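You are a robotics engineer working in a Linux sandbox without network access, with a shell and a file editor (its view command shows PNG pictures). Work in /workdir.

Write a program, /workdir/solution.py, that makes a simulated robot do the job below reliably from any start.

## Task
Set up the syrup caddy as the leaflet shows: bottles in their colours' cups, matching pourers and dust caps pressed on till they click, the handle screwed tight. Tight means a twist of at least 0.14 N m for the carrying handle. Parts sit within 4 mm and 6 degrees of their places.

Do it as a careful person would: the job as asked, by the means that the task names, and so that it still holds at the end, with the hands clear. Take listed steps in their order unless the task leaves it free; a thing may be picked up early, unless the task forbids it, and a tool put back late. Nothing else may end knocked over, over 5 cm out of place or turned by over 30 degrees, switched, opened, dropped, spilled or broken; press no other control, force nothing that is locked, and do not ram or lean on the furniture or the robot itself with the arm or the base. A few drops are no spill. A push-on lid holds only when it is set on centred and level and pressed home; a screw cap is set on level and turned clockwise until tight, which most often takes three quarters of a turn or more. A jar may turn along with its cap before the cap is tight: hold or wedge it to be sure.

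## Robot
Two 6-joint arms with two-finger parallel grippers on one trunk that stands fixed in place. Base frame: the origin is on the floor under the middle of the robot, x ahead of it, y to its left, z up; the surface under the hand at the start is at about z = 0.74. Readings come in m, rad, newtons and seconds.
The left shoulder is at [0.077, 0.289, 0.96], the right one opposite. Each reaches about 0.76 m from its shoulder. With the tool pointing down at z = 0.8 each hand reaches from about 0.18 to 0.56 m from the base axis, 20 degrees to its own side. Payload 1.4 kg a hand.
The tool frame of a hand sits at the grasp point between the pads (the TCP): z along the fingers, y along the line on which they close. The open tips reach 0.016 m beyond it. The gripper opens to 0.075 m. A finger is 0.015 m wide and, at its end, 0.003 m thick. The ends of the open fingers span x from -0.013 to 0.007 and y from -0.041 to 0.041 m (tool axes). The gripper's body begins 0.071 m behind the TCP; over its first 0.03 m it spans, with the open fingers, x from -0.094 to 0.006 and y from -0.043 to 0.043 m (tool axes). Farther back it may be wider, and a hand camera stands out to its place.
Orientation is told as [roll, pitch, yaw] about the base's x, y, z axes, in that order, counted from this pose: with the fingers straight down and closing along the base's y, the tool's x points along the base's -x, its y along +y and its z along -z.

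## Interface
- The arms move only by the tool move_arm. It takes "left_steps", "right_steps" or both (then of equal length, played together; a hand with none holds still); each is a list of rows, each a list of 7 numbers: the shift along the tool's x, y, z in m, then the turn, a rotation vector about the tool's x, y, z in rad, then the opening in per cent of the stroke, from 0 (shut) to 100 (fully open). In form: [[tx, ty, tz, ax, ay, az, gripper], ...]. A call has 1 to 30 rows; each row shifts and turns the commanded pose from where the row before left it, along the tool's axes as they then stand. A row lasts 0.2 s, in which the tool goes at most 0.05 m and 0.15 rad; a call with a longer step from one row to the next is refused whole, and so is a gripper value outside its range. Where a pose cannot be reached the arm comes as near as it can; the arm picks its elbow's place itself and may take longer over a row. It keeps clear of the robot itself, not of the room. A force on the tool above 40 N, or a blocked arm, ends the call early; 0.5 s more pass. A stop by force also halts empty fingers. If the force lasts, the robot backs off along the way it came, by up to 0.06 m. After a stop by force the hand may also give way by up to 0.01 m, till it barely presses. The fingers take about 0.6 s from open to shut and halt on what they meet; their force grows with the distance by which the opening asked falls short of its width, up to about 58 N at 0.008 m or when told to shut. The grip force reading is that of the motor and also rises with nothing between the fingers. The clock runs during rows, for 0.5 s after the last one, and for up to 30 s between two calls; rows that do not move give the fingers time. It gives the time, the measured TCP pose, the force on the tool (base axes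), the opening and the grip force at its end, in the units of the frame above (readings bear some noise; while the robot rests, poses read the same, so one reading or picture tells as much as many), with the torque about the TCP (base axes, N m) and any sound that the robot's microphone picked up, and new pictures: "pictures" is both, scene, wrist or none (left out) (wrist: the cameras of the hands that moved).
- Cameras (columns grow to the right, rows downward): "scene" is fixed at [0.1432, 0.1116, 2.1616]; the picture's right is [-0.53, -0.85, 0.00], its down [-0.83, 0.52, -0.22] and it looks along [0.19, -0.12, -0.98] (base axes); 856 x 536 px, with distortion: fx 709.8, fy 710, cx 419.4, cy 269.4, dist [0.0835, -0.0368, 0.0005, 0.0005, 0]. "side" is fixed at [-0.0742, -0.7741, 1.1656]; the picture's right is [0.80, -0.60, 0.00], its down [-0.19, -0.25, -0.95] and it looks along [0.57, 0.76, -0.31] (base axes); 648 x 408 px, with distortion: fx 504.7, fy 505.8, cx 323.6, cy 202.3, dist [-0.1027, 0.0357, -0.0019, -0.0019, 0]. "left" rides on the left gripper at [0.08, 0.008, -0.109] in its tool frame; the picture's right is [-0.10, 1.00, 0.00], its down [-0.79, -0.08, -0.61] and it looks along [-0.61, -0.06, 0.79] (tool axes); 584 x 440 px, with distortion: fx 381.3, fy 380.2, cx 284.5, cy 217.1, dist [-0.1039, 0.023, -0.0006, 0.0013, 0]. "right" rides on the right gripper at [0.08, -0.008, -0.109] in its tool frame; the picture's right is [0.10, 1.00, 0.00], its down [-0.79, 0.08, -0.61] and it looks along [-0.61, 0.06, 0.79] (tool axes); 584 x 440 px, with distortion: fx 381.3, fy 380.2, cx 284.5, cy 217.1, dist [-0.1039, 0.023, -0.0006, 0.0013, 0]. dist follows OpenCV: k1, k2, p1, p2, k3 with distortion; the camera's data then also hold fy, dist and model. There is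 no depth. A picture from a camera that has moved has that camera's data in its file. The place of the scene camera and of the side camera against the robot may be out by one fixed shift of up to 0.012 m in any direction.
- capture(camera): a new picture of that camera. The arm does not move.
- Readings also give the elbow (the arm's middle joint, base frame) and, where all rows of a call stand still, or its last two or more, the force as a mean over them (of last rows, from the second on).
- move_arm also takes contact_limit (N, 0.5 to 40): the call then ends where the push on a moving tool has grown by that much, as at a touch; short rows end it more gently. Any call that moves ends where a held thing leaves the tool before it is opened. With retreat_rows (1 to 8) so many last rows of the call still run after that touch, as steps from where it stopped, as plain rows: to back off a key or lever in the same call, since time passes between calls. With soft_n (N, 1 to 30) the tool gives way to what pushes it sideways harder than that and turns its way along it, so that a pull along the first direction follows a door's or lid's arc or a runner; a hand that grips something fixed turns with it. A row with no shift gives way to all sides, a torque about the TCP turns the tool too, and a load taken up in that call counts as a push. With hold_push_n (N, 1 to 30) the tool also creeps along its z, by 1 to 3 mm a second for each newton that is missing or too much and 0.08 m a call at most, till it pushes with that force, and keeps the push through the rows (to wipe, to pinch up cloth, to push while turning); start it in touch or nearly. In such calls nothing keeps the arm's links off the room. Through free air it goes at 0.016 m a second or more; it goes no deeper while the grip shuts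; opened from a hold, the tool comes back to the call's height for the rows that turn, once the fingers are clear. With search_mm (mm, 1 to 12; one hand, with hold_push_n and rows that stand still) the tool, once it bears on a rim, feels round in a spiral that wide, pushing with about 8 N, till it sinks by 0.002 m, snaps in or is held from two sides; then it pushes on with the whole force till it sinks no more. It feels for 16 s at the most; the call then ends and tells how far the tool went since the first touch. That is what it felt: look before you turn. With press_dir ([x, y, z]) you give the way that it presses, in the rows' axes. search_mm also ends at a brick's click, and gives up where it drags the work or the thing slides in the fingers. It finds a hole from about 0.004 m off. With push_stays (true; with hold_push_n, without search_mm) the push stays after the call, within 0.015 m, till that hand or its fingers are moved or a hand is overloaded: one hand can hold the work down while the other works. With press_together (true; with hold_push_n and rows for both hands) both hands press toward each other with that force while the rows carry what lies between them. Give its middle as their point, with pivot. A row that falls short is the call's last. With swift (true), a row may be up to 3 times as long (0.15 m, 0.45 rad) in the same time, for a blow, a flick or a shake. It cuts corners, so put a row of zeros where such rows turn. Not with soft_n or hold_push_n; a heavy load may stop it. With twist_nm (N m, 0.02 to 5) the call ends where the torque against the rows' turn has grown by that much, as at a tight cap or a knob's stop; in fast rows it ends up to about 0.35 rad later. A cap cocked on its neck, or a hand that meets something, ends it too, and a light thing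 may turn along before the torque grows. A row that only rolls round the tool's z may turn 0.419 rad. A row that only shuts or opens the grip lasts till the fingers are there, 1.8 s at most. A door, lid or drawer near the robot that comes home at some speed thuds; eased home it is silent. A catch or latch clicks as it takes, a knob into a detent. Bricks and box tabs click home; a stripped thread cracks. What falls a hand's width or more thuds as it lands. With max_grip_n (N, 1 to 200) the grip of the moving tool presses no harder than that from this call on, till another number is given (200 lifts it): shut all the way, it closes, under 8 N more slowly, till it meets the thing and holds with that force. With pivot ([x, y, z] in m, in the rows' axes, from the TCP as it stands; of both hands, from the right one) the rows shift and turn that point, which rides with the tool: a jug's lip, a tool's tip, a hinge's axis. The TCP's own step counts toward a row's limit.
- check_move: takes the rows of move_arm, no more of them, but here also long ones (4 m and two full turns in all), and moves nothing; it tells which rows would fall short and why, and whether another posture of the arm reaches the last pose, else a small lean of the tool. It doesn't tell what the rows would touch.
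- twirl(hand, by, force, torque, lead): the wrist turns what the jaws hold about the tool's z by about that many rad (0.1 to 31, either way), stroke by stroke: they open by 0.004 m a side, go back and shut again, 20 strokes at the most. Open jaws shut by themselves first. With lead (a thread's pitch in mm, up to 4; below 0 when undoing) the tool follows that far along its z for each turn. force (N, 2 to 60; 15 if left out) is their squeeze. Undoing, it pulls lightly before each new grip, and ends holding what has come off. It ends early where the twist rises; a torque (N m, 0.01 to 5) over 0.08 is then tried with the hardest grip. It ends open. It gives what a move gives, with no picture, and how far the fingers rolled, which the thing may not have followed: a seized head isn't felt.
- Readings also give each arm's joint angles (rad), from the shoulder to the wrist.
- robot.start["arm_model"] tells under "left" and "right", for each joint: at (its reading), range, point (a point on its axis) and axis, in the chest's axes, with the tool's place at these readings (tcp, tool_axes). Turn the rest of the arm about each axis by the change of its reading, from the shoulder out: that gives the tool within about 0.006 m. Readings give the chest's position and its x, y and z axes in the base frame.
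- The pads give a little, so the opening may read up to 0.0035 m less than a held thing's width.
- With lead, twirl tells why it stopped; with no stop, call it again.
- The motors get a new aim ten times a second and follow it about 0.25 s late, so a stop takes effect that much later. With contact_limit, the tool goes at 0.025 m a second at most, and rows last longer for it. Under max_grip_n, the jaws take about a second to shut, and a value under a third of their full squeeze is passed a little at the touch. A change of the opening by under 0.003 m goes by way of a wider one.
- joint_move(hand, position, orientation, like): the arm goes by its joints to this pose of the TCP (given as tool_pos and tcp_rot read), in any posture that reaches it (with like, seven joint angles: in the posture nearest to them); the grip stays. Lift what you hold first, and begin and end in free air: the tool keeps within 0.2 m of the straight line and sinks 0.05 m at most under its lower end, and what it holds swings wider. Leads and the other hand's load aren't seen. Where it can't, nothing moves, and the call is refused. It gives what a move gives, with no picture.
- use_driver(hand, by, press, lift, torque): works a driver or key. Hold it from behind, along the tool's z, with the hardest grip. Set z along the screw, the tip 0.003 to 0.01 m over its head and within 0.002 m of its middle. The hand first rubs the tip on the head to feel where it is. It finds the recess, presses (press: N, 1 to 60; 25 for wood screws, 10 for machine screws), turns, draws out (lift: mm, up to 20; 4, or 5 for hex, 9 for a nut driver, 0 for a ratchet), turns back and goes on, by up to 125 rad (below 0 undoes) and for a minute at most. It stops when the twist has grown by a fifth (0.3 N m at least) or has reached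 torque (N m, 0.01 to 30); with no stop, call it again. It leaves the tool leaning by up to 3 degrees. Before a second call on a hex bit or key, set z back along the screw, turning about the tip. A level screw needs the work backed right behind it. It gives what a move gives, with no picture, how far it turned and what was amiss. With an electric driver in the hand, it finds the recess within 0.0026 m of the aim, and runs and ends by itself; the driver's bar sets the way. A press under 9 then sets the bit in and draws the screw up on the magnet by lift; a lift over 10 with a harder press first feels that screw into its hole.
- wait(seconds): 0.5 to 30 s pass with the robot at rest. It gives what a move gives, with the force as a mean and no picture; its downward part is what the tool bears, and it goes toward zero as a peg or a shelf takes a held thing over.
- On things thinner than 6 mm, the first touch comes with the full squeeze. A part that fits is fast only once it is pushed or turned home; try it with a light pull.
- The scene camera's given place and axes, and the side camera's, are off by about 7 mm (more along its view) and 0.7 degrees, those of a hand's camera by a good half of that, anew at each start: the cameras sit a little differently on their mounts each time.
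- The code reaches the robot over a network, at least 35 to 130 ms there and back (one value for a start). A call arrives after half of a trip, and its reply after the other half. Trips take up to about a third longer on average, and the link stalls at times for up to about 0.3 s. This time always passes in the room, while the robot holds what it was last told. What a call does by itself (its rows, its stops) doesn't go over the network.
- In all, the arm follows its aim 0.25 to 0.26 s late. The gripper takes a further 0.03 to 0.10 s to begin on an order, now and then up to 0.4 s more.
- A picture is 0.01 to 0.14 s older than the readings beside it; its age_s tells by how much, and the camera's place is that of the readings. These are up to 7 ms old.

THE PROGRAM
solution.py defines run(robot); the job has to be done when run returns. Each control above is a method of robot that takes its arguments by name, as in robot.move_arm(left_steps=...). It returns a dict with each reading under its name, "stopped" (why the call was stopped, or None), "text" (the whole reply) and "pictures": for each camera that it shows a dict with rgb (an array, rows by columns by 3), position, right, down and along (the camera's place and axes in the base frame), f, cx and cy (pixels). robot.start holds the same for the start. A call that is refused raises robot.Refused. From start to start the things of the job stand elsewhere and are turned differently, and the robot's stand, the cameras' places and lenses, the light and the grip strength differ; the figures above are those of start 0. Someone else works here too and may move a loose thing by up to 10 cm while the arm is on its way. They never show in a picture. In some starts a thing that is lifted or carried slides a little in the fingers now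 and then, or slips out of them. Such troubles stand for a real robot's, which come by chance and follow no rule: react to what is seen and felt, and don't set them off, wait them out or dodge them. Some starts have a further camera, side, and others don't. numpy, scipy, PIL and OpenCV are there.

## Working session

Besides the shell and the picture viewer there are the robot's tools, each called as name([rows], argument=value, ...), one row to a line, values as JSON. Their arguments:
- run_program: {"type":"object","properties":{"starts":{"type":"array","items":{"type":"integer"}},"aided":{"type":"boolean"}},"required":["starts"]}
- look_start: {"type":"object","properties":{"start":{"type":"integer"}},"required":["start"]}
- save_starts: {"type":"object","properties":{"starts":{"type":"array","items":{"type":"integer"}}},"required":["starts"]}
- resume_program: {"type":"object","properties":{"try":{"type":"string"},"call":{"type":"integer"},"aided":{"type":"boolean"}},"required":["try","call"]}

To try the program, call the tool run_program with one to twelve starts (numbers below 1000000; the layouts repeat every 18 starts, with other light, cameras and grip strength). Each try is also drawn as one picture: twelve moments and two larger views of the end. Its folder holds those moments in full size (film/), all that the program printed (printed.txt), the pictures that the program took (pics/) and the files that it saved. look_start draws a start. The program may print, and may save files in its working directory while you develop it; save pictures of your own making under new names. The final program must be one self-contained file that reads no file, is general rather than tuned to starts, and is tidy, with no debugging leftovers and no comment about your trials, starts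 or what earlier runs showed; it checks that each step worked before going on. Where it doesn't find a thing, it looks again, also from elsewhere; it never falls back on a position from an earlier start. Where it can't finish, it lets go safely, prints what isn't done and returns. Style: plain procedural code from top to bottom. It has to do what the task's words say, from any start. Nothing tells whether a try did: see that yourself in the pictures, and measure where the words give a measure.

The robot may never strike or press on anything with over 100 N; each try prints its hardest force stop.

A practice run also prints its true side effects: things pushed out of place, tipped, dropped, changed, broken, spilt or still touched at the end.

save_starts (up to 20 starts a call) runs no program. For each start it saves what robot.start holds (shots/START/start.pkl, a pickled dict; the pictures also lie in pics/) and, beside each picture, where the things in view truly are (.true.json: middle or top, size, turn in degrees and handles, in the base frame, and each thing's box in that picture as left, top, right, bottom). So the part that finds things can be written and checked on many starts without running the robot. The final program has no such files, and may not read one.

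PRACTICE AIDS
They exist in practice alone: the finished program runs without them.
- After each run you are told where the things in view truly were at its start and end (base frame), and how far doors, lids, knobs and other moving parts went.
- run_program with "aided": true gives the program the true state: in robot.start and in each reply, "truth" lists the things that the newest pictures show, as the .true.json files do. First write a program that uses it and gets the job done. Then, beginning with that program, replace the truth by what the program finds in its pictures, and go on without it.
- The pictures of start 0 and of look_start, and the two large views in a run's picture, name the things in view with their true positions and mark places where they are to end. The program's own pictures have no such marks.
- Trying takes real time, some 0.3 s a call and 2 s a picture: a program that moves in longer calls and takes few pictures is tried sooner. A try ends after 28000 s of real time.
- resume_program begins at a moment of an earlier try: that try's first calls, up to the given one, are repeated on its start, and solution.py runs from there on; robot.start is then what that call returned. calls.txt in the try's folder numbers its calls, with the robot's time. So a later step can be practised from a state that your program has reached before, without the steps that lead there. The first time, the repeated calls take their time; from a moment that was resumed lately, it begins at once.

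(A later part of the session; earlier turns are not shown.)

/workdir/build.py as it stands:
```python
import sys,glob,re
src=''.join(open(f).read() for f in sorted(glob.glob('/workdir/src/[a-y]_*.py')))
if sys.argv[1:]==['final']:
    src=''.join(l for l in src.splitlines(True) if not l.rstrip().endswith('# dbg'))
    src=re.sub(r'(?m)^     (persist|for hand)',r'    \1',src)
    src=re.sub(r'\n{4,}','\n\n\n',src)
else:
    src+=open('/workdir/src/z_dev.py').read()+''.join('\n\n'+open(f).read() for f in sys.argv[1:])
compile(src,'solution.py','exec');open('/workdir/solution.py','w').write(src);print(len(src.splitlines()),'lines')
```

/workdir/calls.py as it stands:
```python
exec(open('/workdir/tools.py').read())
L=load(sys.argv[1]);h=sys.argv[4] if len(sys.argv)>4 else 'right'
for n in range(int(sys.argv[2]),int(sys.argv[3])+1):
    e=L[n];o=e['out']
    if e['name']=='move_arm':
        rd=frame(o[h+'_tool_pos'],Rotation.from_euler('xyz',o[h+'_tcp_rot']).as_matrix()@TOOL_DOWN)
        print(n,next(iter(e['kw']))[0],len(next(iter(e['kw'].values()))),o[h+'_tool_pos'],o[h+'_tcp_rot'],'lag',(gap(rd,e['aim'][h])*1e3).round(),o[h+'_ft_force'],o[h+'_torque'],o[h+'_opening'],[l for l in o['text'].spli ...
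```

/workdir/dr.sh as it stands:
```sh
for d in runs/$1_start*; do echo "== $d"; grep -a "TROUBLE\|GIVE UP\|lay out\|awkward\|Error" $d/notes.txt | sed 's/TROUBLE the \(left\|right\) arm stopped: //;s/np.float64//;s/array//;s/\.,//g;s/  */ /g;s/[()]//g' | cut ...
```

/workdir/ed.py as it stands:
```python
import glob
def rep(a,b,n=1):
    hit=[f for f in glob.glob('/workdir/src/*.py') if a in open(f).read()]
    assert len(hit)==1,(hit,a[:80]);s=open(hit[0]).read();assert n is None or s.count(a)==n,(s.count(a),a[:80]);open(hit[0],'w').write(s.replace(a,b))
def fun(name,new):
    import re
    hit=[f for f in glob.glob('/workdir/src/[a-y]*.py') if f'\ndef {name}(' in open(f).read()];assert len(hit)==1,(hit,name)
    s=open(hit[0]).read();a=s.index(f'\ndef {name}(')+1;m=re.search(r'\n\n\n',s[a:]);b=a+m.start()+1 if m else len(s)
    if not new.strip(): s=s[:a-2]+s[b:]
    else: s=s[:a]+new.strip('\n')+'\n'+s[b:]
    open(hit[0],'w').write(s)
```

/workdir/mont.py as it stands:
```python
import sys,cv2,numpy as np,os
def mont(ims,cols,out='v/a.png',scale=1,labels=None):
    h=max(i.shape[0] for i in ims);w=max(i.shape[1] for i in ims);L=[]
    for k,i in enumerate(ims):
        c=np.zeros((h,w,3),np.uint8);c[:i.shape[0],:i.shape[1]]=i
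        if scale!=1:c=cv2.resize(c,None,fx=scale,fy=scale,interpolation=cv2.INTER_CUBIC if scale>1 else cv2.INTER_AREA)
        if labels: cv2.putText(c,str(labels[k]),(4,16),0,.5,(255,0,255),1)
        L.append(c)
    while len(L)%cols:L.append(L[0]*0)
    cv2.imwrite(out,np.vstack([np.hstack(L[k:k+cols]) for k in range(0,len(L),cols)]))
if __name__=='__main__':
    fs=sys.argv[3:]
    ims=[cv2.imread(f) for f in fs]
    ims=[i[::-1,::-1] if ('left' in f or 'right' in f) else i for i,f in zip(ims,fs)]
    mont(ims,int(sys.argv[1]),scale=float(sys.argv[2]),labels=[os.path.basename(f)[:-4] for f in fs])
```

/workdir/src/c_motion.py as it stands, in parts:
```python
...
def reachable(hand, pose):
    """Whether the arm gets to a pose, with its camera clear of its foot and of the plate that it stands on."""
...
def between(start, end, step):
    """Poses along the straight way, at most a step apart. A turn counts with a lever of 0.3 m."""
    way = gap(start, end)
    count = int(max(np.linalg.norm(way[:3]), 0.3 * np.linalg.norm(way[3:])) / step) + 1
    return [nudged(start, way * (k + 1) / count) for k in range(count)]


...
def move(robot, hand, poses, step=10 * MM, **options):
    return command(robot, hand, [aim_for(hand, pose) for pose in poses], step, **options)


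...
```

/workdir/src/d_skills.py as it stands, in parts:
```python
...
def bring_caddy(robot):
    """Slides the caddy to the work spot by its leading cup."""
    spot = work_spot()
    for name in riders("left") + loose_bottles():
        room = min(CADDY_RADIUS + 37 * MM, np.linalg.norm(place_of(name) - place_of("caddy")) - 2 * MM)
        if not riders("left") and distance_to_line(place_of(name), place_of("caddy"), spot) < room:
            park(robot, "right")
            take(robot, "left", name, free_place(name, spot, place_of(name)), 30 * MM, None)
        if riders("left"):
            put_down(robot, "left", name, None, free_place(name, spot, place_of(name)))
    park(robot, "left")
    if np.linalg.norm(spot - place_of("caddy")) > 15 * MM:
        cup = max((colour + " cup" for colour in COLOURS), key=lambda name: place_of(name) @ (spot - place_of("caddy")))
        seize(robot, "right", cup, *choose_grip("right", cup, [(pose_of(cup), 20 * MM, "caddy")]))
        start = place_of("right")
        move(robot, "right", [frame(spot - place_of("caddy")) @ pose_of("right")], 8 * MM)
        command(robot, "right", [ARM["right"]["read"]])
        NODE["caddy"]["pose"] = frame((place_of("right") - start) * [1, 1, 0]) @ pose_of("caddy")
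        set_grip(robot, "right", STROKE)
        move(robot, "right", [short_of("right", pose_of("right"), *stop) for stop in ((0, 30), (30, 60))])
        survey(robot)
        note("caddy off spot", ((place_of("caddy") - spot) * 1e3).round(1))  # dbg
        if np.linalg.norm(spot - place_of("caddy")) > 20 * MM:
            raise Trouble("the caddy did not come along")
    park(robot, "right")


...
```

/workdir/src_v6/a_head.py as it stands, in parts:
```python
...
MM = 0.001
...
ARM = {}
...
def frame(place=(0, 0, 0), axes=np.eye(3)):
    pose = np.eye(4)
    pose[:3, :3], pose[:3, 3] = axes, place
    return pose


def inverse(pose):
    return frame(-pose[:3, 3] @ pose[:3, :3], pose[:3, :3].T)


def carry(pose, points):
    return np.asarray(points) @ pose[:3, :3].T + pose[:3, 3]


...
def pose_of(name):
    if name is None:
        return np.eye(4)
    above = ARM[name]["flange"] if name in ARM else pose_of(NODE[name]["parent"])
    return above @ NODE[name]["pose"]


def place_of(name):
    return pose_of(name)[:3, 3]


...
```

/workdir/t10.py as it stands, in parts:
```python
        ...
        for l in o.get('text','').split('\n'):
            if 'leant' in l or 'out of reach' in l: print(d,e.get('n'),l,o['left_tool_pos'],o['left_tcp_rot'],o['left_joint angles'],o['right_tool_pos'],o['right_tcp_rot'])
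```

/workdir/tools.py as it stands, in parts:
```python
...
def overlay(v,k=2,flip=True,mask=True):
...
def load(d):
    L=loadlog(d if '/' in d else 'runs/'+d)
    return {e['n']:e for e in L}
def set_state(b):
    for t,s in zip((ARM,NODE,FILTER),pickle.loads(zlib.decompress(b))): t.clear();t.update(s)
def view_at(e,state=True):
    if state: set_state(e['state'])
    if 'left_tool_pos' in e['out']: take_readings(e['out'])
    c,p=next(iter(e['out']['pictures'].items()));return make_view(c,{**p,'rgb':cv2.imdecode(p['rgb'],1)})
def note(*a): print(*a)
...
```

```bash
cd /workdir && cat > e7.py <<'E'
from ed import *
rep('''        start = place_of("right")
        move(robot, "right", [frame(spot - place_of("caddy")) @ pose_of("right")], 8 * MM)
''','''        start, goal = place_of("right"), pose_of("right")
        for pose in between(goal, frame(spot - place_of("caddy")) @ goal, 5 * MM):
            goal = pose if reachable("right", pose) else goal
        move(robot, "right", [goal], 8 * MM)
''')
rep('for stop in ((0, 30), (30, 60))])','for stop in ((0, 30), (10, 80))])')
E
python3 e7.py; python3 build.py exp8.py
```

```text
2089 lines
```

run_program(starts=[1,5,8,13,23], aided=true)

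```text
start 1: the program ran to its end; ended at 979 s after 726 calls; force stops 0; side effects: dust cap yellow on the floor; picture: runs/028_start1/film.png
truly, at the start (base frame, m): syrup caddy base middle [0.595, 0.023, 0.762], turned -87.0 degrees; red syrup bottle middle [0.491, 0.352, 0.801], turned -67.0 degrees; green syrup bottle middle [0.633, 0.294, 0.801], turned -87.0 degrees; yellow syrup bottle middle [0.364, 0.298, 0.801], turned -105.0 degrees; blue syrup bottle middle [0.562, 0.254, 0.801], turned -120.0 degrees; purple syrup bottle middle [0.684, 0.4, 0.801], turned -58.0 degrees; red pourer middle [0.491, -0.253, 0.785], turned -97.0 degrees; red dust cap middle [0.428, -0.351, 0.782], turned -97.0 degrees; green pourer middle [0.478, -0.357, 0.785], turned -97.0 degrees; green dust cap middle [0.447, -0.196, 0.782], turned -97.0 degrees; yellow pourer middle [0.503, -0.15, 0.785], turned -97.0 degrees; yellow dust cap middle [0.435, -0.299, 0.782], turned -97.0 degrees; blue pourer middle [0.497, -0.202, 0.785], turned -97.0 degrees; blue dust cap middle [0.454, -0.144, 0.782], turned -97.0 degrees; purple pourer middle [0.484, -0.305, 0.785], turned -97.0 degrees; purple dust cap middle [0.441, -0.247, 0.782], turned -97.0 degrees
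truly, at the end (base frame, m): syrup caddy base middle [0.431, 0.011, 0.762], turned -86.0 degrees; red syrup bottle middle [0.364, 0.006, 0.823], turned -119.0 degrees; green syrup bottle middle [0.43, -0.059, 0.827], turned -112.0 degrees; yellow syrup bottle middle [0.489, -0.026, 0.823], turned -139.0 degrees; blue syrup bottle middle [0.484, 0.055, 0.823], turned -144.0 degrees; purple syrup bottle middle [0.406, 0.074, 0.823], turned -63.0 degrees; red pourer middle [0.364, 0.006, 0.899], turned -58.0 degrees; red dust cap middle [0.428, -0.351, 0.782], turned -97.0 degrees; green pourer middle [0.343, -0.266, 0.752], turned -20.0 degrees; green dust cap middle [0.447, -0.196, 0.782], turned -96.0 degrees; yellow pourer middle [0.489, -0.026, 0.899], turned -81.0 degrees; yellow dust cap middle [0.286, -0.398, 0.017], turned -86.0 degrees; blue pourer middle [0.235, -0.253, 0.752], turned 180.0 degrees; blue dust cap middle [0.454, -0.144, 0.782], turned -97.0 degrees; purple pourer middle [0.406, 0.074, 0.899], turned 5.0 degrees; purple dust cap middle [0.44, -0.248, 0.782], turned -97.0 degrees

start 5: the program ran to its end; ended at 1388 s after 1007 calls; force stops 0; side effects: none; picture: runs/028_start5/film.png
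truly, at the start (base frame, m): syrup caddy base middle [0.542, 0.047, 0.762], turned -96.0 degrees; red syrup bottle middle [0.393, 0.229, 0.801], turned -104.0 degrees; green syrup bottle middle [0.648, 0.262, 0.801], turned -74.0 degrees; yellow syrup bottle middle [0.498, 0.463, 0.801], turned -76.0 degrees; blue syrup bottle middle [0.566, 0.218, 0.801], turned -73.0 degrees; purple syrup bottle middle [0.561, 0.347, 0.801], turned -118.0 degrees; red pourer middle [0.521, -0.279, 0.785], turned -99.0 degrees; red dust cap middle [0.455, -0.373, 0.782], turned -99.0 degrees; green pourer middle [0.504, -0.381, 0.785], turned -99.0 degrees; green dust cap middle [0.48, -0.219, 0.782], turned -99.0 degrees; yellow pourer middle [0.538, -0.176, 0.785], turned -99.0 degrees; yellow dust cap middle [0.463, -0.322, 0.782], turned -99.0 degrees; blue pourer middle [0.529, -0.227, 0.785], turned -99.0 degrees; blue dust cap middle [0.488, -0.168, 0.782], turned -99.0 degrees; purple pourer middle [0.512, -0.33, 0.785], turned -99.0 degrees; purple dust cap middle [0.471, -0.27, 0.782], turned -99.0 degrees
truly, at the end (base frame, m): syrup caddy base middle [0.404, -0.001, 0.762], turned -98.0 degrees; red syrup bottle middle [0.338, 0.009, 0.823], turned 34.0 degrees; green syrup bottle middle [0.376, -0.061, 0.823], turned -106.0 degrees; yellow syrup bottle middle [0.454, -0.049, 0.823], turned -135.0 degrees; blue syrup bottle middle [0.464, 0.032, 0.823], turned -88.0 degrees; purple syrup bottle middle [0.394, 0.066, 0.823], turned -160.0 degrees; red pourer middle [0.338, 0.009, 0.899], turned -56.0 degrees; red dust cap middle [0.338, 0.009, 0.928], turned -43.0 degrees; green pourer middle [0.376, -0.061, 0.899], turned 99.0 degrees; green dust cap middle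 [0.48, -0.219, 0.782], turned -99.0 degrees; yellow pourer middle [0.318, -0.281, 0.752], turned 179.0 degrees; yellow dust cap middle [0.463, -0.322, 0.782], turned -99.0 degrees; blue pourer middle [0.464, 0.032, 0.899], turned -59.0 degrees; blue dust cap middle [0.899, -0.264, 0.748], turned 68.0 degrees; purple pourer middle [0.394, 0.066, 0.899], turned -152.0 degrees; purple dust cap middle [0.471, -0.27, 0.782], turned -99.0 degrees

start 8: the program ran to its end; ended at 1499 s after 1050 calls; force stops 1, the hardest at 40 N; side effects: none; picture: runs/028_start8/film.png
truly, at the start (base frame, m): syrup caddy base middle [0.59, 0.055, 0.762], turned -105.0 degrees; red syrup bottle middle [0.408, 0.333, 0.801], turned -97.0 degrees; green syrup bottle middle [0.682, 0.254, 0.801], turned -79.0 degrees; yellow syrup bottle middle [0.484, 0.374, 0.801], turned -55.0 degrees; blue syrup bottle middle [0.377, 0.191, 0.801], turned -95.0 degrees; purple syrup bottle middle [0.578, 0.281, 0.801], turned -52.0 degrees; red pourer middle [0.558, -0.249, 0.785], turned -87.0 degrees; red dust cap middle [0.513, -0.356, 0.782], turned -87.0 degrees; green pourer middle [0.563, -0.353, 0.785], turned -87.0 degrees; green dust cap middle [0.505, -0.2, 0.782], turned -87.0 degrees; yellow pourer middle [0.552, -0.145, 0.785], turned -87.0 degrees; yellow dust cap middle [0.51, -0.304, 0.782], turned -87.0 degrees; blue pourer middle [0.555, -0.197, 0.785], turned -87.0 degrees; blue dust cap middle [0.503, -0.148, 0.782], turned -87.0 degrees; purple pourer middle [0.56, -0.301, 0.785], turned -87.0 degrees; purple dust cap middle [0.508, -0.252, 0.782], turned -87.0 degrees
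truly, at the end (base frame, m): syrup caddy base middle [0.399, 0.001, 0.762], turned -105.0 degrees; red syrup bottle middle [0.334, 0.019, 0.823], turned -163.0 degrees; green syrup bottle middle [0.364, -0.057, 0.823], turned -141.0 degrees; yellow syrup bottle middle [0.444, -0.052, 0.823], turned -106.0 degrees; blue syrup bottle middle [0.464, 0.025, 0.823], turned -164.0 degrees; purple syrup bottle middle [0.397, 0.07, 0.823], turned -84.0 degrees; red pourer middle [0.458, -0.097, 0.752], turned -41.0 degrees; red dust cap middle [0.513, -0.355, 0.782], turned -88.0 degrees; green pourer middle [0.364, -0.057, 0.899], turned -49.0 degrees; green dust cap middle [0.509, -0.2, 0.782], turned -91.0 degrees; yellow pourer middle [0.444, -0.052, 0.899], turned -59.0 degrees; yellow dust cap middle [0.444, -0.052, 0.928], turned -36.0 degrees; blue pourer middle [0.464, 0.025, 0.899], turned 53.0 degrees; blue dust cap middle [0.497, -0.095, 0.752], turned -84.0 degrees; purple pourer middle [0.397, 0.07, 0.899], turned 16.0 degrees; purple dust cap middle [0.397, 0.07, 0.928], turned -34.0 degrees

start 13: the program ran to its end; ended at 1403 s after 1042 calls; force stops 0; side effects: none; picture: runs/028_start13/film.png
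truly, at the start (base frame, m): syrup caddy base middle [0.585, 0.06, 0.762], turned -101.0 degrees; red syrup bottle middle [0.494, 0.316, 0.801], turned -53.0 degrees; green syrup bottle middle [0.609, 0.296, 0.801], turned -64.0 degrees; yellow syrup bottle middle [0.448, 0.47, 0.801], turned -81.0 degrees; blue syrup bottle middle [0.513, 0.23, 0.801], turned -79.0 degrees; purple syrup bottle middle [0.552, 0.413, 0.801], turned -65.0 degrees; red pourer middle [0.563, -0.285, 0.785], turned -107.0 degrees; red dust cap middle [0.485, -0.37, 0.782], turned -107.0 degrees; green pourer middle [0.533, -0.384, 0.785], turned -107.0 degrees; green dust cap middle [0.531, -0.22, 0.782], turned -107.0 degrees; yellow pourer middle [0.594, -0.185, 0.785], turned -107.0 degrees; yellow dust cap middle [0.5, -0.32, 0.782], turned -107.0 degrees; blue pourer middle [0.578, -0.235, 0.785], turned -107.0 degrees; blue dust cap middle [0.546, -0.171, 0.782], turned -107.0 degrees; purple pourer middle [0.548, -0.335, 0.785], turned -107.0 degrees; purple dust cap middle [0.515, -0.27, 0.782], turned -107.0 degrees
truly, at the end (base frame, m): syrup caddy base middle [0.421, 0.001, 0.762], turned -102.0 degrees; red syrup bottle middle [0.355, 0.016, 0.823], turned -109.0 degrees; green syrup bottle middle [0.387, -0.057, 0.823], turned -104.0 degrees; yellow syrup bottle middle [0.467, -0.05, 0.823], turned -148.0 degrees; blue syrup bottle middle [0.484, 0.028, 0.823], turned -118.0 degrees; purple syrup bottle middle [0.415, 0.07, 0.823], turned -112.0 degrees; red pourer middle [0.355, 0.016, 0.899], turned -114.0 degrees; red dust cap middle [0.355, 0.016, 0.928], turned -68.0 degrees; green pourer middle [0.387, -0.057, 0.899], turned -131.0 degrees; green dust cap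 middle [0.35, -0.176, 0.748], turned -157.0 degrees; yellow pourer middle [0.467, -0.05, 0.899], turned 50.0 degrees; yellow dust cap middle [0.5, -0.32, 0.782], turned -107.0 degrees; blue pourer middle [0.484, 0.028, 0.899], turned -60.0 degrees; blue dust cap middle [0.546, -0.171, 0.782], turned -107.0 degrees; purple pourer middle [0.415, 0.07, 0.899], turned 4.0 degrees; purple dust cap middle [0.415, 0.07, 0.928], turned -33.0 degrees

start 23: the program ran to its end; ended at 1388 s after 1053 calls; force stops 0; side effects: none; picture: runs/028_start23/film.png
truly, at the start (base frame, m): syrup caddy base middle [0.542, 0.048, 0.762], turned -96.0 degrees; red syrup bottle middle [0.393, 0.229, 0.801], turned -104.0 degrees; green syrup bottle middle [0.648, 0.263, 0.801], turned -74.0 degrees; yellow syrup bottle middle [0.498, 0.464, 0.801], turned -76.0 degrees; blue syrup bottle middle [0.566, 0.218, 0.801], turned -73.0 degrees; purple syrup bottle middle [0.561, 0.347, 0.801], turned -118.0 degrees; red pourer middle [0.521, -0.278, 0.785], turned -99.0 degrees; red dust cap middle [0.455, -0.373, 0.782], turned -99.0 degrees; green pourer middle [0.504, -0.381, 0.785], turned -99.0 degrees; green dust cap middle [0.48, -0.219, 0.782], turned -99.0 degrees; yellow pourer middle [0.538, -0.176, 0.785], turned -99.0 degrees; yellow dust cap middle [0.463, -0.322, 0.782], turned -99.0 degrees; blue pourer middle [0.529, -0.227, 0.785], turned -99.0 degrees; blue dust cap middle [0.488, -0.168, 0.782], turned -99.0 degrees; purple pourer middle [0.513, -0.33, 0.785], turned -99.0 degrees; purple dust cap middle [0.472, -0.27, 0.782], turned -99.0 degrees
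truly, at the end (base frame, m): syrup caddy base middle [0.407, -0.004, 0.762], turned -97.0 degrees; red syrup bottle middle [0.34, 0.006, 0.823], turned -159.0 degrees; green syrup bottle middle [0.377, -0.067, 0.823], turned -115.0 degrees; yellow syrup bottle middle [0.457, -0.051, 0.823], turned -141.0 degrees; blue syrup bottle middle [0.467, 0.03, 0.823], turned -135.0 degrees; purple syrup bottle middle [0.395, 0.063, 0.823], turned -160.0 degrees; red pourer middle [0.34, 0.006, 0.899], turned 129.0 degrees; red dust cap middle [0.455, -0.373, 0.782], turned -99.0 degrees; green pourer middle [0.377, -0.067, 0.899], turned -54.0 degrees; green dust cap middle [0.377, -0.067, 0.928], turned 27.0 degrees; yellow pourer middle [0.457, -0.051, 0.899], turned -122.0 degrees; yellow dust cap middle [0.464, -0.322, 0.782], turned -112.0 degrees; blue pourer middle [0.467, 0.03, 0.899], turned -60.0 degrees; blue dust cap middle [0.467, 0.03, 0.928], turned -60.0 degrees; purple pourer middle [0.395, 0.063, 0.899], turned -16.0 degrees; purple dust cap middle [0.395, 0.063, 0.928], turned -39.0 degrees
```

```bash
cd /workdir && bash dr.sh 028 | sed 's/awkward [a-z]* [a-z]* /awk /g; s/ 0 0\.\]/]/g; s/TROUBLE/T/g'
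```

```text
== runs/028_start1
95 T the rows must be a list of 1 to 30 entries|97 out of reach|242 DROPPED purple bottle|256 awk 4.0, 72, 15, [-1 1 0 0]|316 DROPPED blue pourer|337 T can't find the blue pourer|355 T can't find the blue pourer|373 T can't find the blue pourer|373 GIVE UP ['blue pourer']|437 DROPPED yellow pourer|570 DROPPED green pourer|585 awk 3.7, 0, 18, [-4 0 0 -1]|596 lay out [ 0.33 -0.26 0.765] 45|615 stopped in row 7 right hand: the arm was blocked forearm on something outside; the com|635 stopped in row 6 right hand: the arm was blocked forearm on something outside; the com|655 stopped in row 7 right hand: the arm was blocked forearm on something outside; the com|655 GIVE UP ['green pourer']|672 DROPPED yellow cap|705 T there is no room to set the yellow cap down|715 T there is no room to set the yellow cap down|724 T there is no room to set the yellow cap down|724 GIVE UP ['yellow cap']|
== runs/028_start13
104 DROPPED blue bottle|118 awk 3.9, 303, 16, [-1 -2 0 -1]|266 DROPPED red bottle|280 awk 3.9, 33, 15, [-2 0 0 -3]|451 DROPPED yellow pourer|466 awk 3.8, 185, 21, [-0 -1 0 -3]|480 lay out [ 0.36 -0.34 0.763] 30|485 T out of the right arm's reach|576 DROPPED red pourer|658 DROPPED green pourer|673 awk -0.7, 14, 32, [-1 6 0 12]|686 lay out [ 0.33 -0.26 0.764] -15|767 DROPPED purple cap|860 DROPPED red cap|942 DROPPED green cap|957 awk -0.7, 259, 36, [-3 4 0 5]|969 lay out [ 0.33 -0.18 0.76] -105|993 T something holds the right hand off|1017 T something holds the right hand off|1042 T something holds the right hand off|1042 GIVE UP ['green cap']|
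== runs/028_start23
106 DROPPED blue bottle|110 out of reach|122 awk 4.0, 19, 15, [ 0 1 0 -3]|283 DROPPED red bottle|297 awk 4.0, 252, 15, [ 1 -0 0 -2]|403 DROPPED purple pourer|430 T something holds the right hand off|455 T something holds the right hand off|546 DROPPED yellow pourer|627 DROPPED red pourer|642 awk 3.9, 181, 9, [ 1 -0 0 2]|654 lay out [ 0.36 -0.26 0.763] -105|785 DROPPED blue cap|867 DROPPED purple cap|951 DROPPED green cap|966 awk 1.1, 174, -12, [ 2 -1 0 -1]|977 lay out [ 0.33 -0.26 0.759] -45|
== runs/028_start5
101 DROPPED blue bottle|115 awk 4.0, 299, 15, [ 0 1 0 -1]|265 DROPPED red bottle|279 awk 4.0, 178, 15, [ 0 -1 0 1]|279 awk 4.0, 182, 16, [ 0 -0 0 -0]|290 lay out [0.33 0.4 0.774] -30|460 DROPPED purple pourer|475 awk -1.5, 1, 27, [ 6 -3 0 -7]|491 lay out [ 0.33 -0.34 0.761] 30|578 DROPPED yellow pourer|593 awk -1.6, 189, 31, [ 7 -7 0 -0]|605 lay out [ 0.33 -0.26 0.759] -120|610 T out of the right arm's reach|630 stopped in row 6 right hand: the arm was blocked forearm on something outside; the com|650 stopped in row 7 right hand: the arm was blocked forearm on something outside; the com|650 GIVE UP ['yellow pourer']|660 T something holds the right hand off|732 DROPPED green pourer|747 awk 2.6, 194, 2, [-2 -2 0 -6]|758 lay out [ 0.36 -0.4 0.776] -60|770 awk 3.9, -2, 13, [-0 -1 0 -0]|782 lay out [ 0.33 -0.4 0.764] 15|866 DROPPED blue cap|887 T can't find the blue cap|905 T can't find the blue cap|923 T can't find the blue cap|923 GIVE UP ['blue cap']|940 DROPPED red cap|942 T out of the right arm's reach|
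== runs/028_start8
106 DROPPED blue bottle|120 awk 3.9, 0, 13, [-0 -1 0 -4]|120 awk 3.9, 0, 20, [-0 -2 0 -3]|132 lay out [0.33 0.4 0.774] 15|335 DROPPED red bottle|349 awk 4.0, 260, 15, [-1 -0 0 1]|409 DROPPED blue pourer|424 awk 3.1, 178, 16, [ 3 -5 0 -1]|433 T the blue pourer is not where it was|460 stopped in row 1 right hand: the force on the tool passed its limit at 40 N the readin|475 awk -0.4, 166, 12, [-5 5 0 -2]|487 lay out [ 0.33 -0.4 0.764] 30|572 DROPPED purple pourer|710 DROPPED red pourer|725 awk None|725 T there is no room to grip the red pourer where it fell|737 awk None|737 T there is no room to grip the red pourer where it fell|749 awk None|749 T there is no room to grip the red pourer where it fell|749 GIVE UP ['red pourer']|820 DROPPED blue cap|835 awk 2.7, 270, 5, [0 1 0 1]|835 T the right hand has no free way|847 awk 2.6, 288, -1, [3 3 0 7]|858 T something holds the right hand off|871 awk 2.3, 273, 1, [0 2 0 1]|882 T something holds the right hand off|882 GIVE UP ['blue cap']|900 DROPPED purple cap|982 DROPPED yellow cap|
```

```bash
cd /workdir && python3 calls.py 028_start13 984 993 | cut -c1-150; grep -a "^98[0-9] .*TRUTH\|^99[0-3] .*TRUTH" runs/028_start13/notes.txt | tail -2; python3 calls.py 028_start23 421 430 | cut -c1-150;  grep -a "^42[0-9] .*TRUTH" runs/028_start23/notes.txt | tail -1; python3 calls.py 028_start8 853 858 | cut -c1-150; grep -a "^85[0-9] .*TRUTH" runs/028_start8/notes.txt | tail -1; python3 calls.py 028_start8 453 460 | cut -c1-150; grep -a "^4[2-5][0-9] .*TRUTH" runs/028_start8/notes.txt | cut -c1-130; python3 calls.py 028_start5 655 660 | cut -c1-150
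```

```text
985 r 10 [0.3576, -0.192, 0.7955] [0.059, 0.513, -1.155] lag [-2.  1. -0.  3.  2.  1.] [-0.1, -0.6, 0.6] [0.0, -0.05, 0.02] 0.0339 []
988 r 11 [0.3537, -0.1821, 0.76] [0.056, 0.515, -1.154] lag [-2.  1. -1.  4. -1. -1.] [0.0, -2.1, 3.9] [-0.02, 0.05, 0.05] 0.0338 []
991 r 2 [0.353, -0.1817, 0.7602] [0.068, 0.517, -1.15] lag [-5.  1. -3.  0. 10.  1.] [3.2, -5.7, 8.5] [-0.2, 0.08, 0.18] 0.0337 []
992 r 2 [0.3524, -0.1812, 0.7595] [0.067, 0.518, -1.153] lag [-8.  2. -4. -1. 19.  5.] [5.1, -10.1, 12.8] [-0.24, 0.16, 0.23] 0.0337 []
993 r 2 [0.3519, -0.1809, 0.7592] [0.065, 0.52, -1.153] lag [-11.   2.  -5.  -4.  25.   8.] [4.7, -11.4, 15.2] [-0.27, 0.2, 0.25] 0.034 []
987    TRUTH green cap true [ 350 -176  748] tilt 90 est-true [-12.9   0.7   0.1] est tilt 89.9
990    TRUTH green cap true [ 350 -176  748] tilt 90 est-true [-13.    0.6   0.1] est tilt 90.1
422 r 10 [0.4345, -0.293, 0.8204] [-0.03, 0.052, -0.25] lag [-0. -0. -0. 13. -5. -6.] [-1.7, -1.0, 0.3] [-0.04, 0.02, -0.01] 0.032 []
425 r 11 [0.4341, -0.293, 0.7836] [-0.03, 0.052, -0.25] lag [ 0. -0. -3. 13. -5. -6.] [0.1, -0.1, 3.8] [-0.07, -0.09, 0.04] 0.032 []
428 r 2 [0.4337, -0.2935, 0.7826] [-0.025, 0.056, -0.253] lag [ 1. -0. -6. 15. -9. -7.] [-2.1, 0.3, 9.6] [-0.29, -0.23, -0.01] 0.032 []
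429 r 2 [0.4335, -0.2938, 0.7822] [-0.019, 0.059, -0.257] lag [  2.  -0.  -9.  12. -14.  -5.] [-1.0, 3.0, 16.5] [-0.58, -0.46, 0.01] 0.0319 []
430 r 2 [0.4335, -0.2936, 0.7815] [-0.019, 0.061, -0.255] lag [  3.  -1. -12.   9. -20.  -6.] [-2.1, 1.6, 20.1] [-0.62, -0.59, 0.02] 0.032 []
427    TRUTH purple pourer true [ 429 -292  764] tilt 58 est-true [11.3 14.4  0.3] est tilt 59.1
854 r 11 [0.4976, -0.0954, 0.7712] [-0.148, 0.044, -1.417] lag [  3.  -1.  -7. -13.  -8.  -2.] [0.4, -0.5, 8.5] [-0.12, -0.04, 0.02] 0.0338 []
857 r 3 [0.4978, -0.0943, 0.7688] [-0.154, 0.045, -1.417] lag [  5.  -2. -12. -25. -15.  -0.] [-1.4, -0.9, 14.6] [-0.33, -0.08, 0.0] 0.0338 []
858 r 3 [0.4979, -0.0929, 0.7667] [-0.164, 0.042, -1.416] lag [  7.  -4. -15. -33. -30.  -1.] [-2.0, -1.1, 18.0] [-0.37, -0.14, -0.01] 0.0338 []
856    TRUTH blue cap true [497 -95 752] tilt 0 est-true [ 6.3 -7.6  0.4] est tilt 0.1
453 r 11 [0.5328, -0.2144, 0.7995] [-0.018, 0.628, -1.887] lag [-1. -1. -7. -9. 10.  1.] [-1.3, 0.5, 2.4] [-0.04, 0.02, 0.05] 0.032 []
456 r 3 [0.5319, -0.2145, 0.7905] [-0.025, 0.621, -1.895] lag [ -2.  -1.  -5. -10.   8.   4.] [0.3, 0.6, 0.8] [0.01, 0.04, 0.05] 0.032 []
457 r 2 [0.5318, -0.2151, 0.7885] [-0.023, 0.616, -1.894] lag [-2. -1. -4. -7.  8.  6.] [-0.9, 0.4, -0.2] [0.01, -0.01, 0.01] 0.032 []
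458 r 2 [0.5317, -0.2155, 0.7888] [-0.024, 0.616, -1.895] lag [-3. -1. -3. -5.  8.  9.] [0.1, -0.2, -0.1] [0.06, -0.01, 0.0] 0.032 []
459 r 2 [0.5315, -0.2156, 0.7892] [-0.017, 0.616, -1.886] lag [-3. -0. -3. -2. 12.  6.] [1.7, 0.0, 0.2] [0.02, -0.01, -0.04] 0.032 []
460 r 2 [0.5298, -0.2106, 0.8028] [0.002, 0.67, -1.84] lag [ -1.  -5. -16. -49.  42. -28.] [-1.5, -0.6, 1.9] [-0.12, 0.02, 0.02] 0.006 []
421    TRUTH blue pourer true [ 536 -204  782] tilt 93 est-true [ 7.9 -5.4 -0.6] est tilt 94.0
424    TRUTH blue pourer true [ 536 -204  782] tilt 93 est-true [ 7.6 -5.5 -0.4] est tilt 94.2
427    TRUTH blue pourer true [ 536 -204  782] tilt 93 est-true [ 6.9 -6.7 -0.2] est tilt 93.8
430    TRUTH blue pourer true [ 536 -204  782] tilt 93 est-true [ 7.2 -6.3 -0.2] est tilt 93.7
433    TRUTH blue pourer true [ 534 -203  782] tilt 93 est-true [ 9.  -7.4 -0.1] est tilt 93.7
433    TRUTH blue pourer true [ 534 -203  782] tilt 93 est-true [ 9.  -7.3 -0.1] est tilt 93.7
433    TRUTH blue pourer true [ 534 -203  782] tilt 93 est-true [ 9.  -7.3 -0.1] est tilt 93.7
443    TRUTH blue pourer true [ 534 -203  782] tilt 93 est-true [ 7.8 -5.9 -1.3] est tilt 94.5
446    TRUTH blue pourer true [ 534 -203  782] tilt 93 est-true [ 7.2 -6.1 -0.6] est tilt 94.5
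449    TRUTH blue pourer true [ 534 -203  782] tilt 93 est-true [ 6.8 -7.6 -0.4] est tilt 94.3
452    TRUTH blue pourer true [ 534 -203  782] tilt 93 est-true [ 6.3 -7.1 -0.1] est tilt 93.9
455    TRUTH blue pourer true [ 534 -203  782] tilt 93 est-true [ 5.9 -7.2 -0.1] est tilt 93.7
655 r 10 [0.5045, -0.2865, 0.8331] [-0.045, -0.229, 0.038] lag [  8.   6.   3.  44. -54.   2.] [0.1, 0.7, 0.8] [-0.06, 0.01, -0.02] 0.0321 []
658 r 11 [0.508, -0.2888, 0.7939] [-0.045, -0.227, 0.033] lag [ 11.   8.   5.  44. -56.   7.] [-2.1, -0.4, 0.2] [-0.04, -0.01, -0.02] 0.0321 []
```

```bash
cd /workdir && python3 - <<'E'
exec(open('/workdir/tools.py').read())
ims=[]
for d,ns in (('028_start13',(990,)),('028_start23',(427,)),('028_start8',(856,455,433,722)),('028_start1',(328,696))):
    L=load(d)
    for n in ns:
        while not L[n]['out'].get('pictures'): n-=1
        v=view_at(L[n]);im=overlay(v,1,mask=False) if n!=328 else np.clip(v['rgb'][::-1,::-1,::-1],0,255).astype(np.uint8).copy();im=cv2.resize(im,(467,352));cv2.putText(im,f'{d} {n}',(10,30),0,.7,(0,0,255),2);ims.append(im)
cv2.imwrite('v/a.png',np.vstack([np.hstack(ims[:4]),np.hstack(ims[4:])]))
L=load('028_start5')
for n in (630,650): print(L[n]['out']['stopped'],L[n]['out']['right_tool_pos'],L[n]['out']['right_tcp_rot'],L[n]['out']['right_joint angles'])
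set_state(open('runs/028_start5/cp_650.bin','rb').read());print(carry(inverse(pose_of('right'))@pose_of('handle'),[[0,0,.21],[0,0,.1]]).round(3))
set_state(open('runs/028_start1/cp_615.bin','rb').read());print(carry(inverse(pose_of('right'))@pose_of('handle'),[[0,0,.21],[0,0,.1]]).round(3),ARM['right']['joints'])
E
python3 calls.py 028_start5 649 652 | cut -c1-150; python3 calls.py 028_start5 630 634 | cut -c1-150; sed -n '/^69[0-9] /,/^705 /p' runs/028_start1/notes.txt | grep -a "in hand\|TRUTH\|gripped" | tail -4
```

```text
stopped in row 6 (right hand): the arm was blocked (forearm on something outside); the commanded pose is now the measured one [0.361, -0.2425, 0.7893] [-0.192, 0.456, 1.379] [0.536, 0.635, 0.0, 1.986, 0.682, 2.037, -0.848]
stopped in row 7 (right hand): the arm was blocked (forearm on something outside); the commanded pose is now the measured one [0.3612, -0.2412, 0.7898] [-0.187, 0.459, 1.391] [0.541, 0.637, 0.0, 1.981, 0.688, 2.037, -0.855]
[[ 0.228 -0.187 -0.042]
 [ 0.184 -0.163  0.056]]
[[ 0.222 -0.138 -0.057]
 [ 0.18  -0.115  0.042]] [ 0.564  0.66   1.908  0.635  2.021 -0.794]
650 r 12 [0.3612, -0.2412, 0.7898] [-0.187, 0.459, 1.391] lag [ -45.  -40.  -23. -149.  225.  -12.] [-1.6, -0.4, 3.2] [0.08, -0.09, 0.0] 0.0321 []
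651 l 9 [0.3613, -0.2411, 0.7899] [-0.187, 0.459, 1.391] lag [-0. -0. -0.  0.  0.  0.] [0.0, -0.7, 3.8] [0.08, -0.11, 0.01] 0.0321 []
652 r 13 [0.4942, -0.2864, 0.8683] [-0.045, -0.227, 0.04] lag [  6.   5.   6.  44. -55.   0.] [-1.2, -0.4, -0.3] [-0.05, -0.01, 0.05] 0.0321 []
630 r 12 [0.361, -0.2425, 0.7893] [-0.192, 0.456, 1.379] lag [ -45.  -38.  -22. -148.  231.   -0.] [-0.7, -0.3, 2.8] [0.07, -0.1, -0.03] 0.0321 []
632 r 4 [0.3568, -0.2428, 0.9031] [-0.14, 0.499, 1.405] lag [  5.   1.   0.  37. -52.  -3.] [0.4, -0.3, -1.2] [0.05, 0.01, 0.02] 0.0321 []
633 r 14 [0.2359, -0.4179, 1.042] [-0.007, -0.246, -0.056] lag [ -2.  -1. -13.  41. -48.   7.] [0.2, 0.3, -0.5] [-0.02, 0.01, 0.01] 0.0321 []
691    TRUTH yellow cap true [ 428 -298  786] tilt 37 est-true [-11.8  -3.2  -0.5] est tilt 40.8
694    TRUTH yellow cap true [ 428 -298  786] tilt 37 est-true [-12.   -3.1  -0.6] est tilt 40.8
697    TRUTH yellow cap true [ 428 -298  786] tilt 37 est-true [-12.1  -3.1  -0.5] est tilt 40.6
701 gripped yellow cap 0.0143 [ 0.  -0.3 -1.2 -2.3 -0.8  6.6]
```

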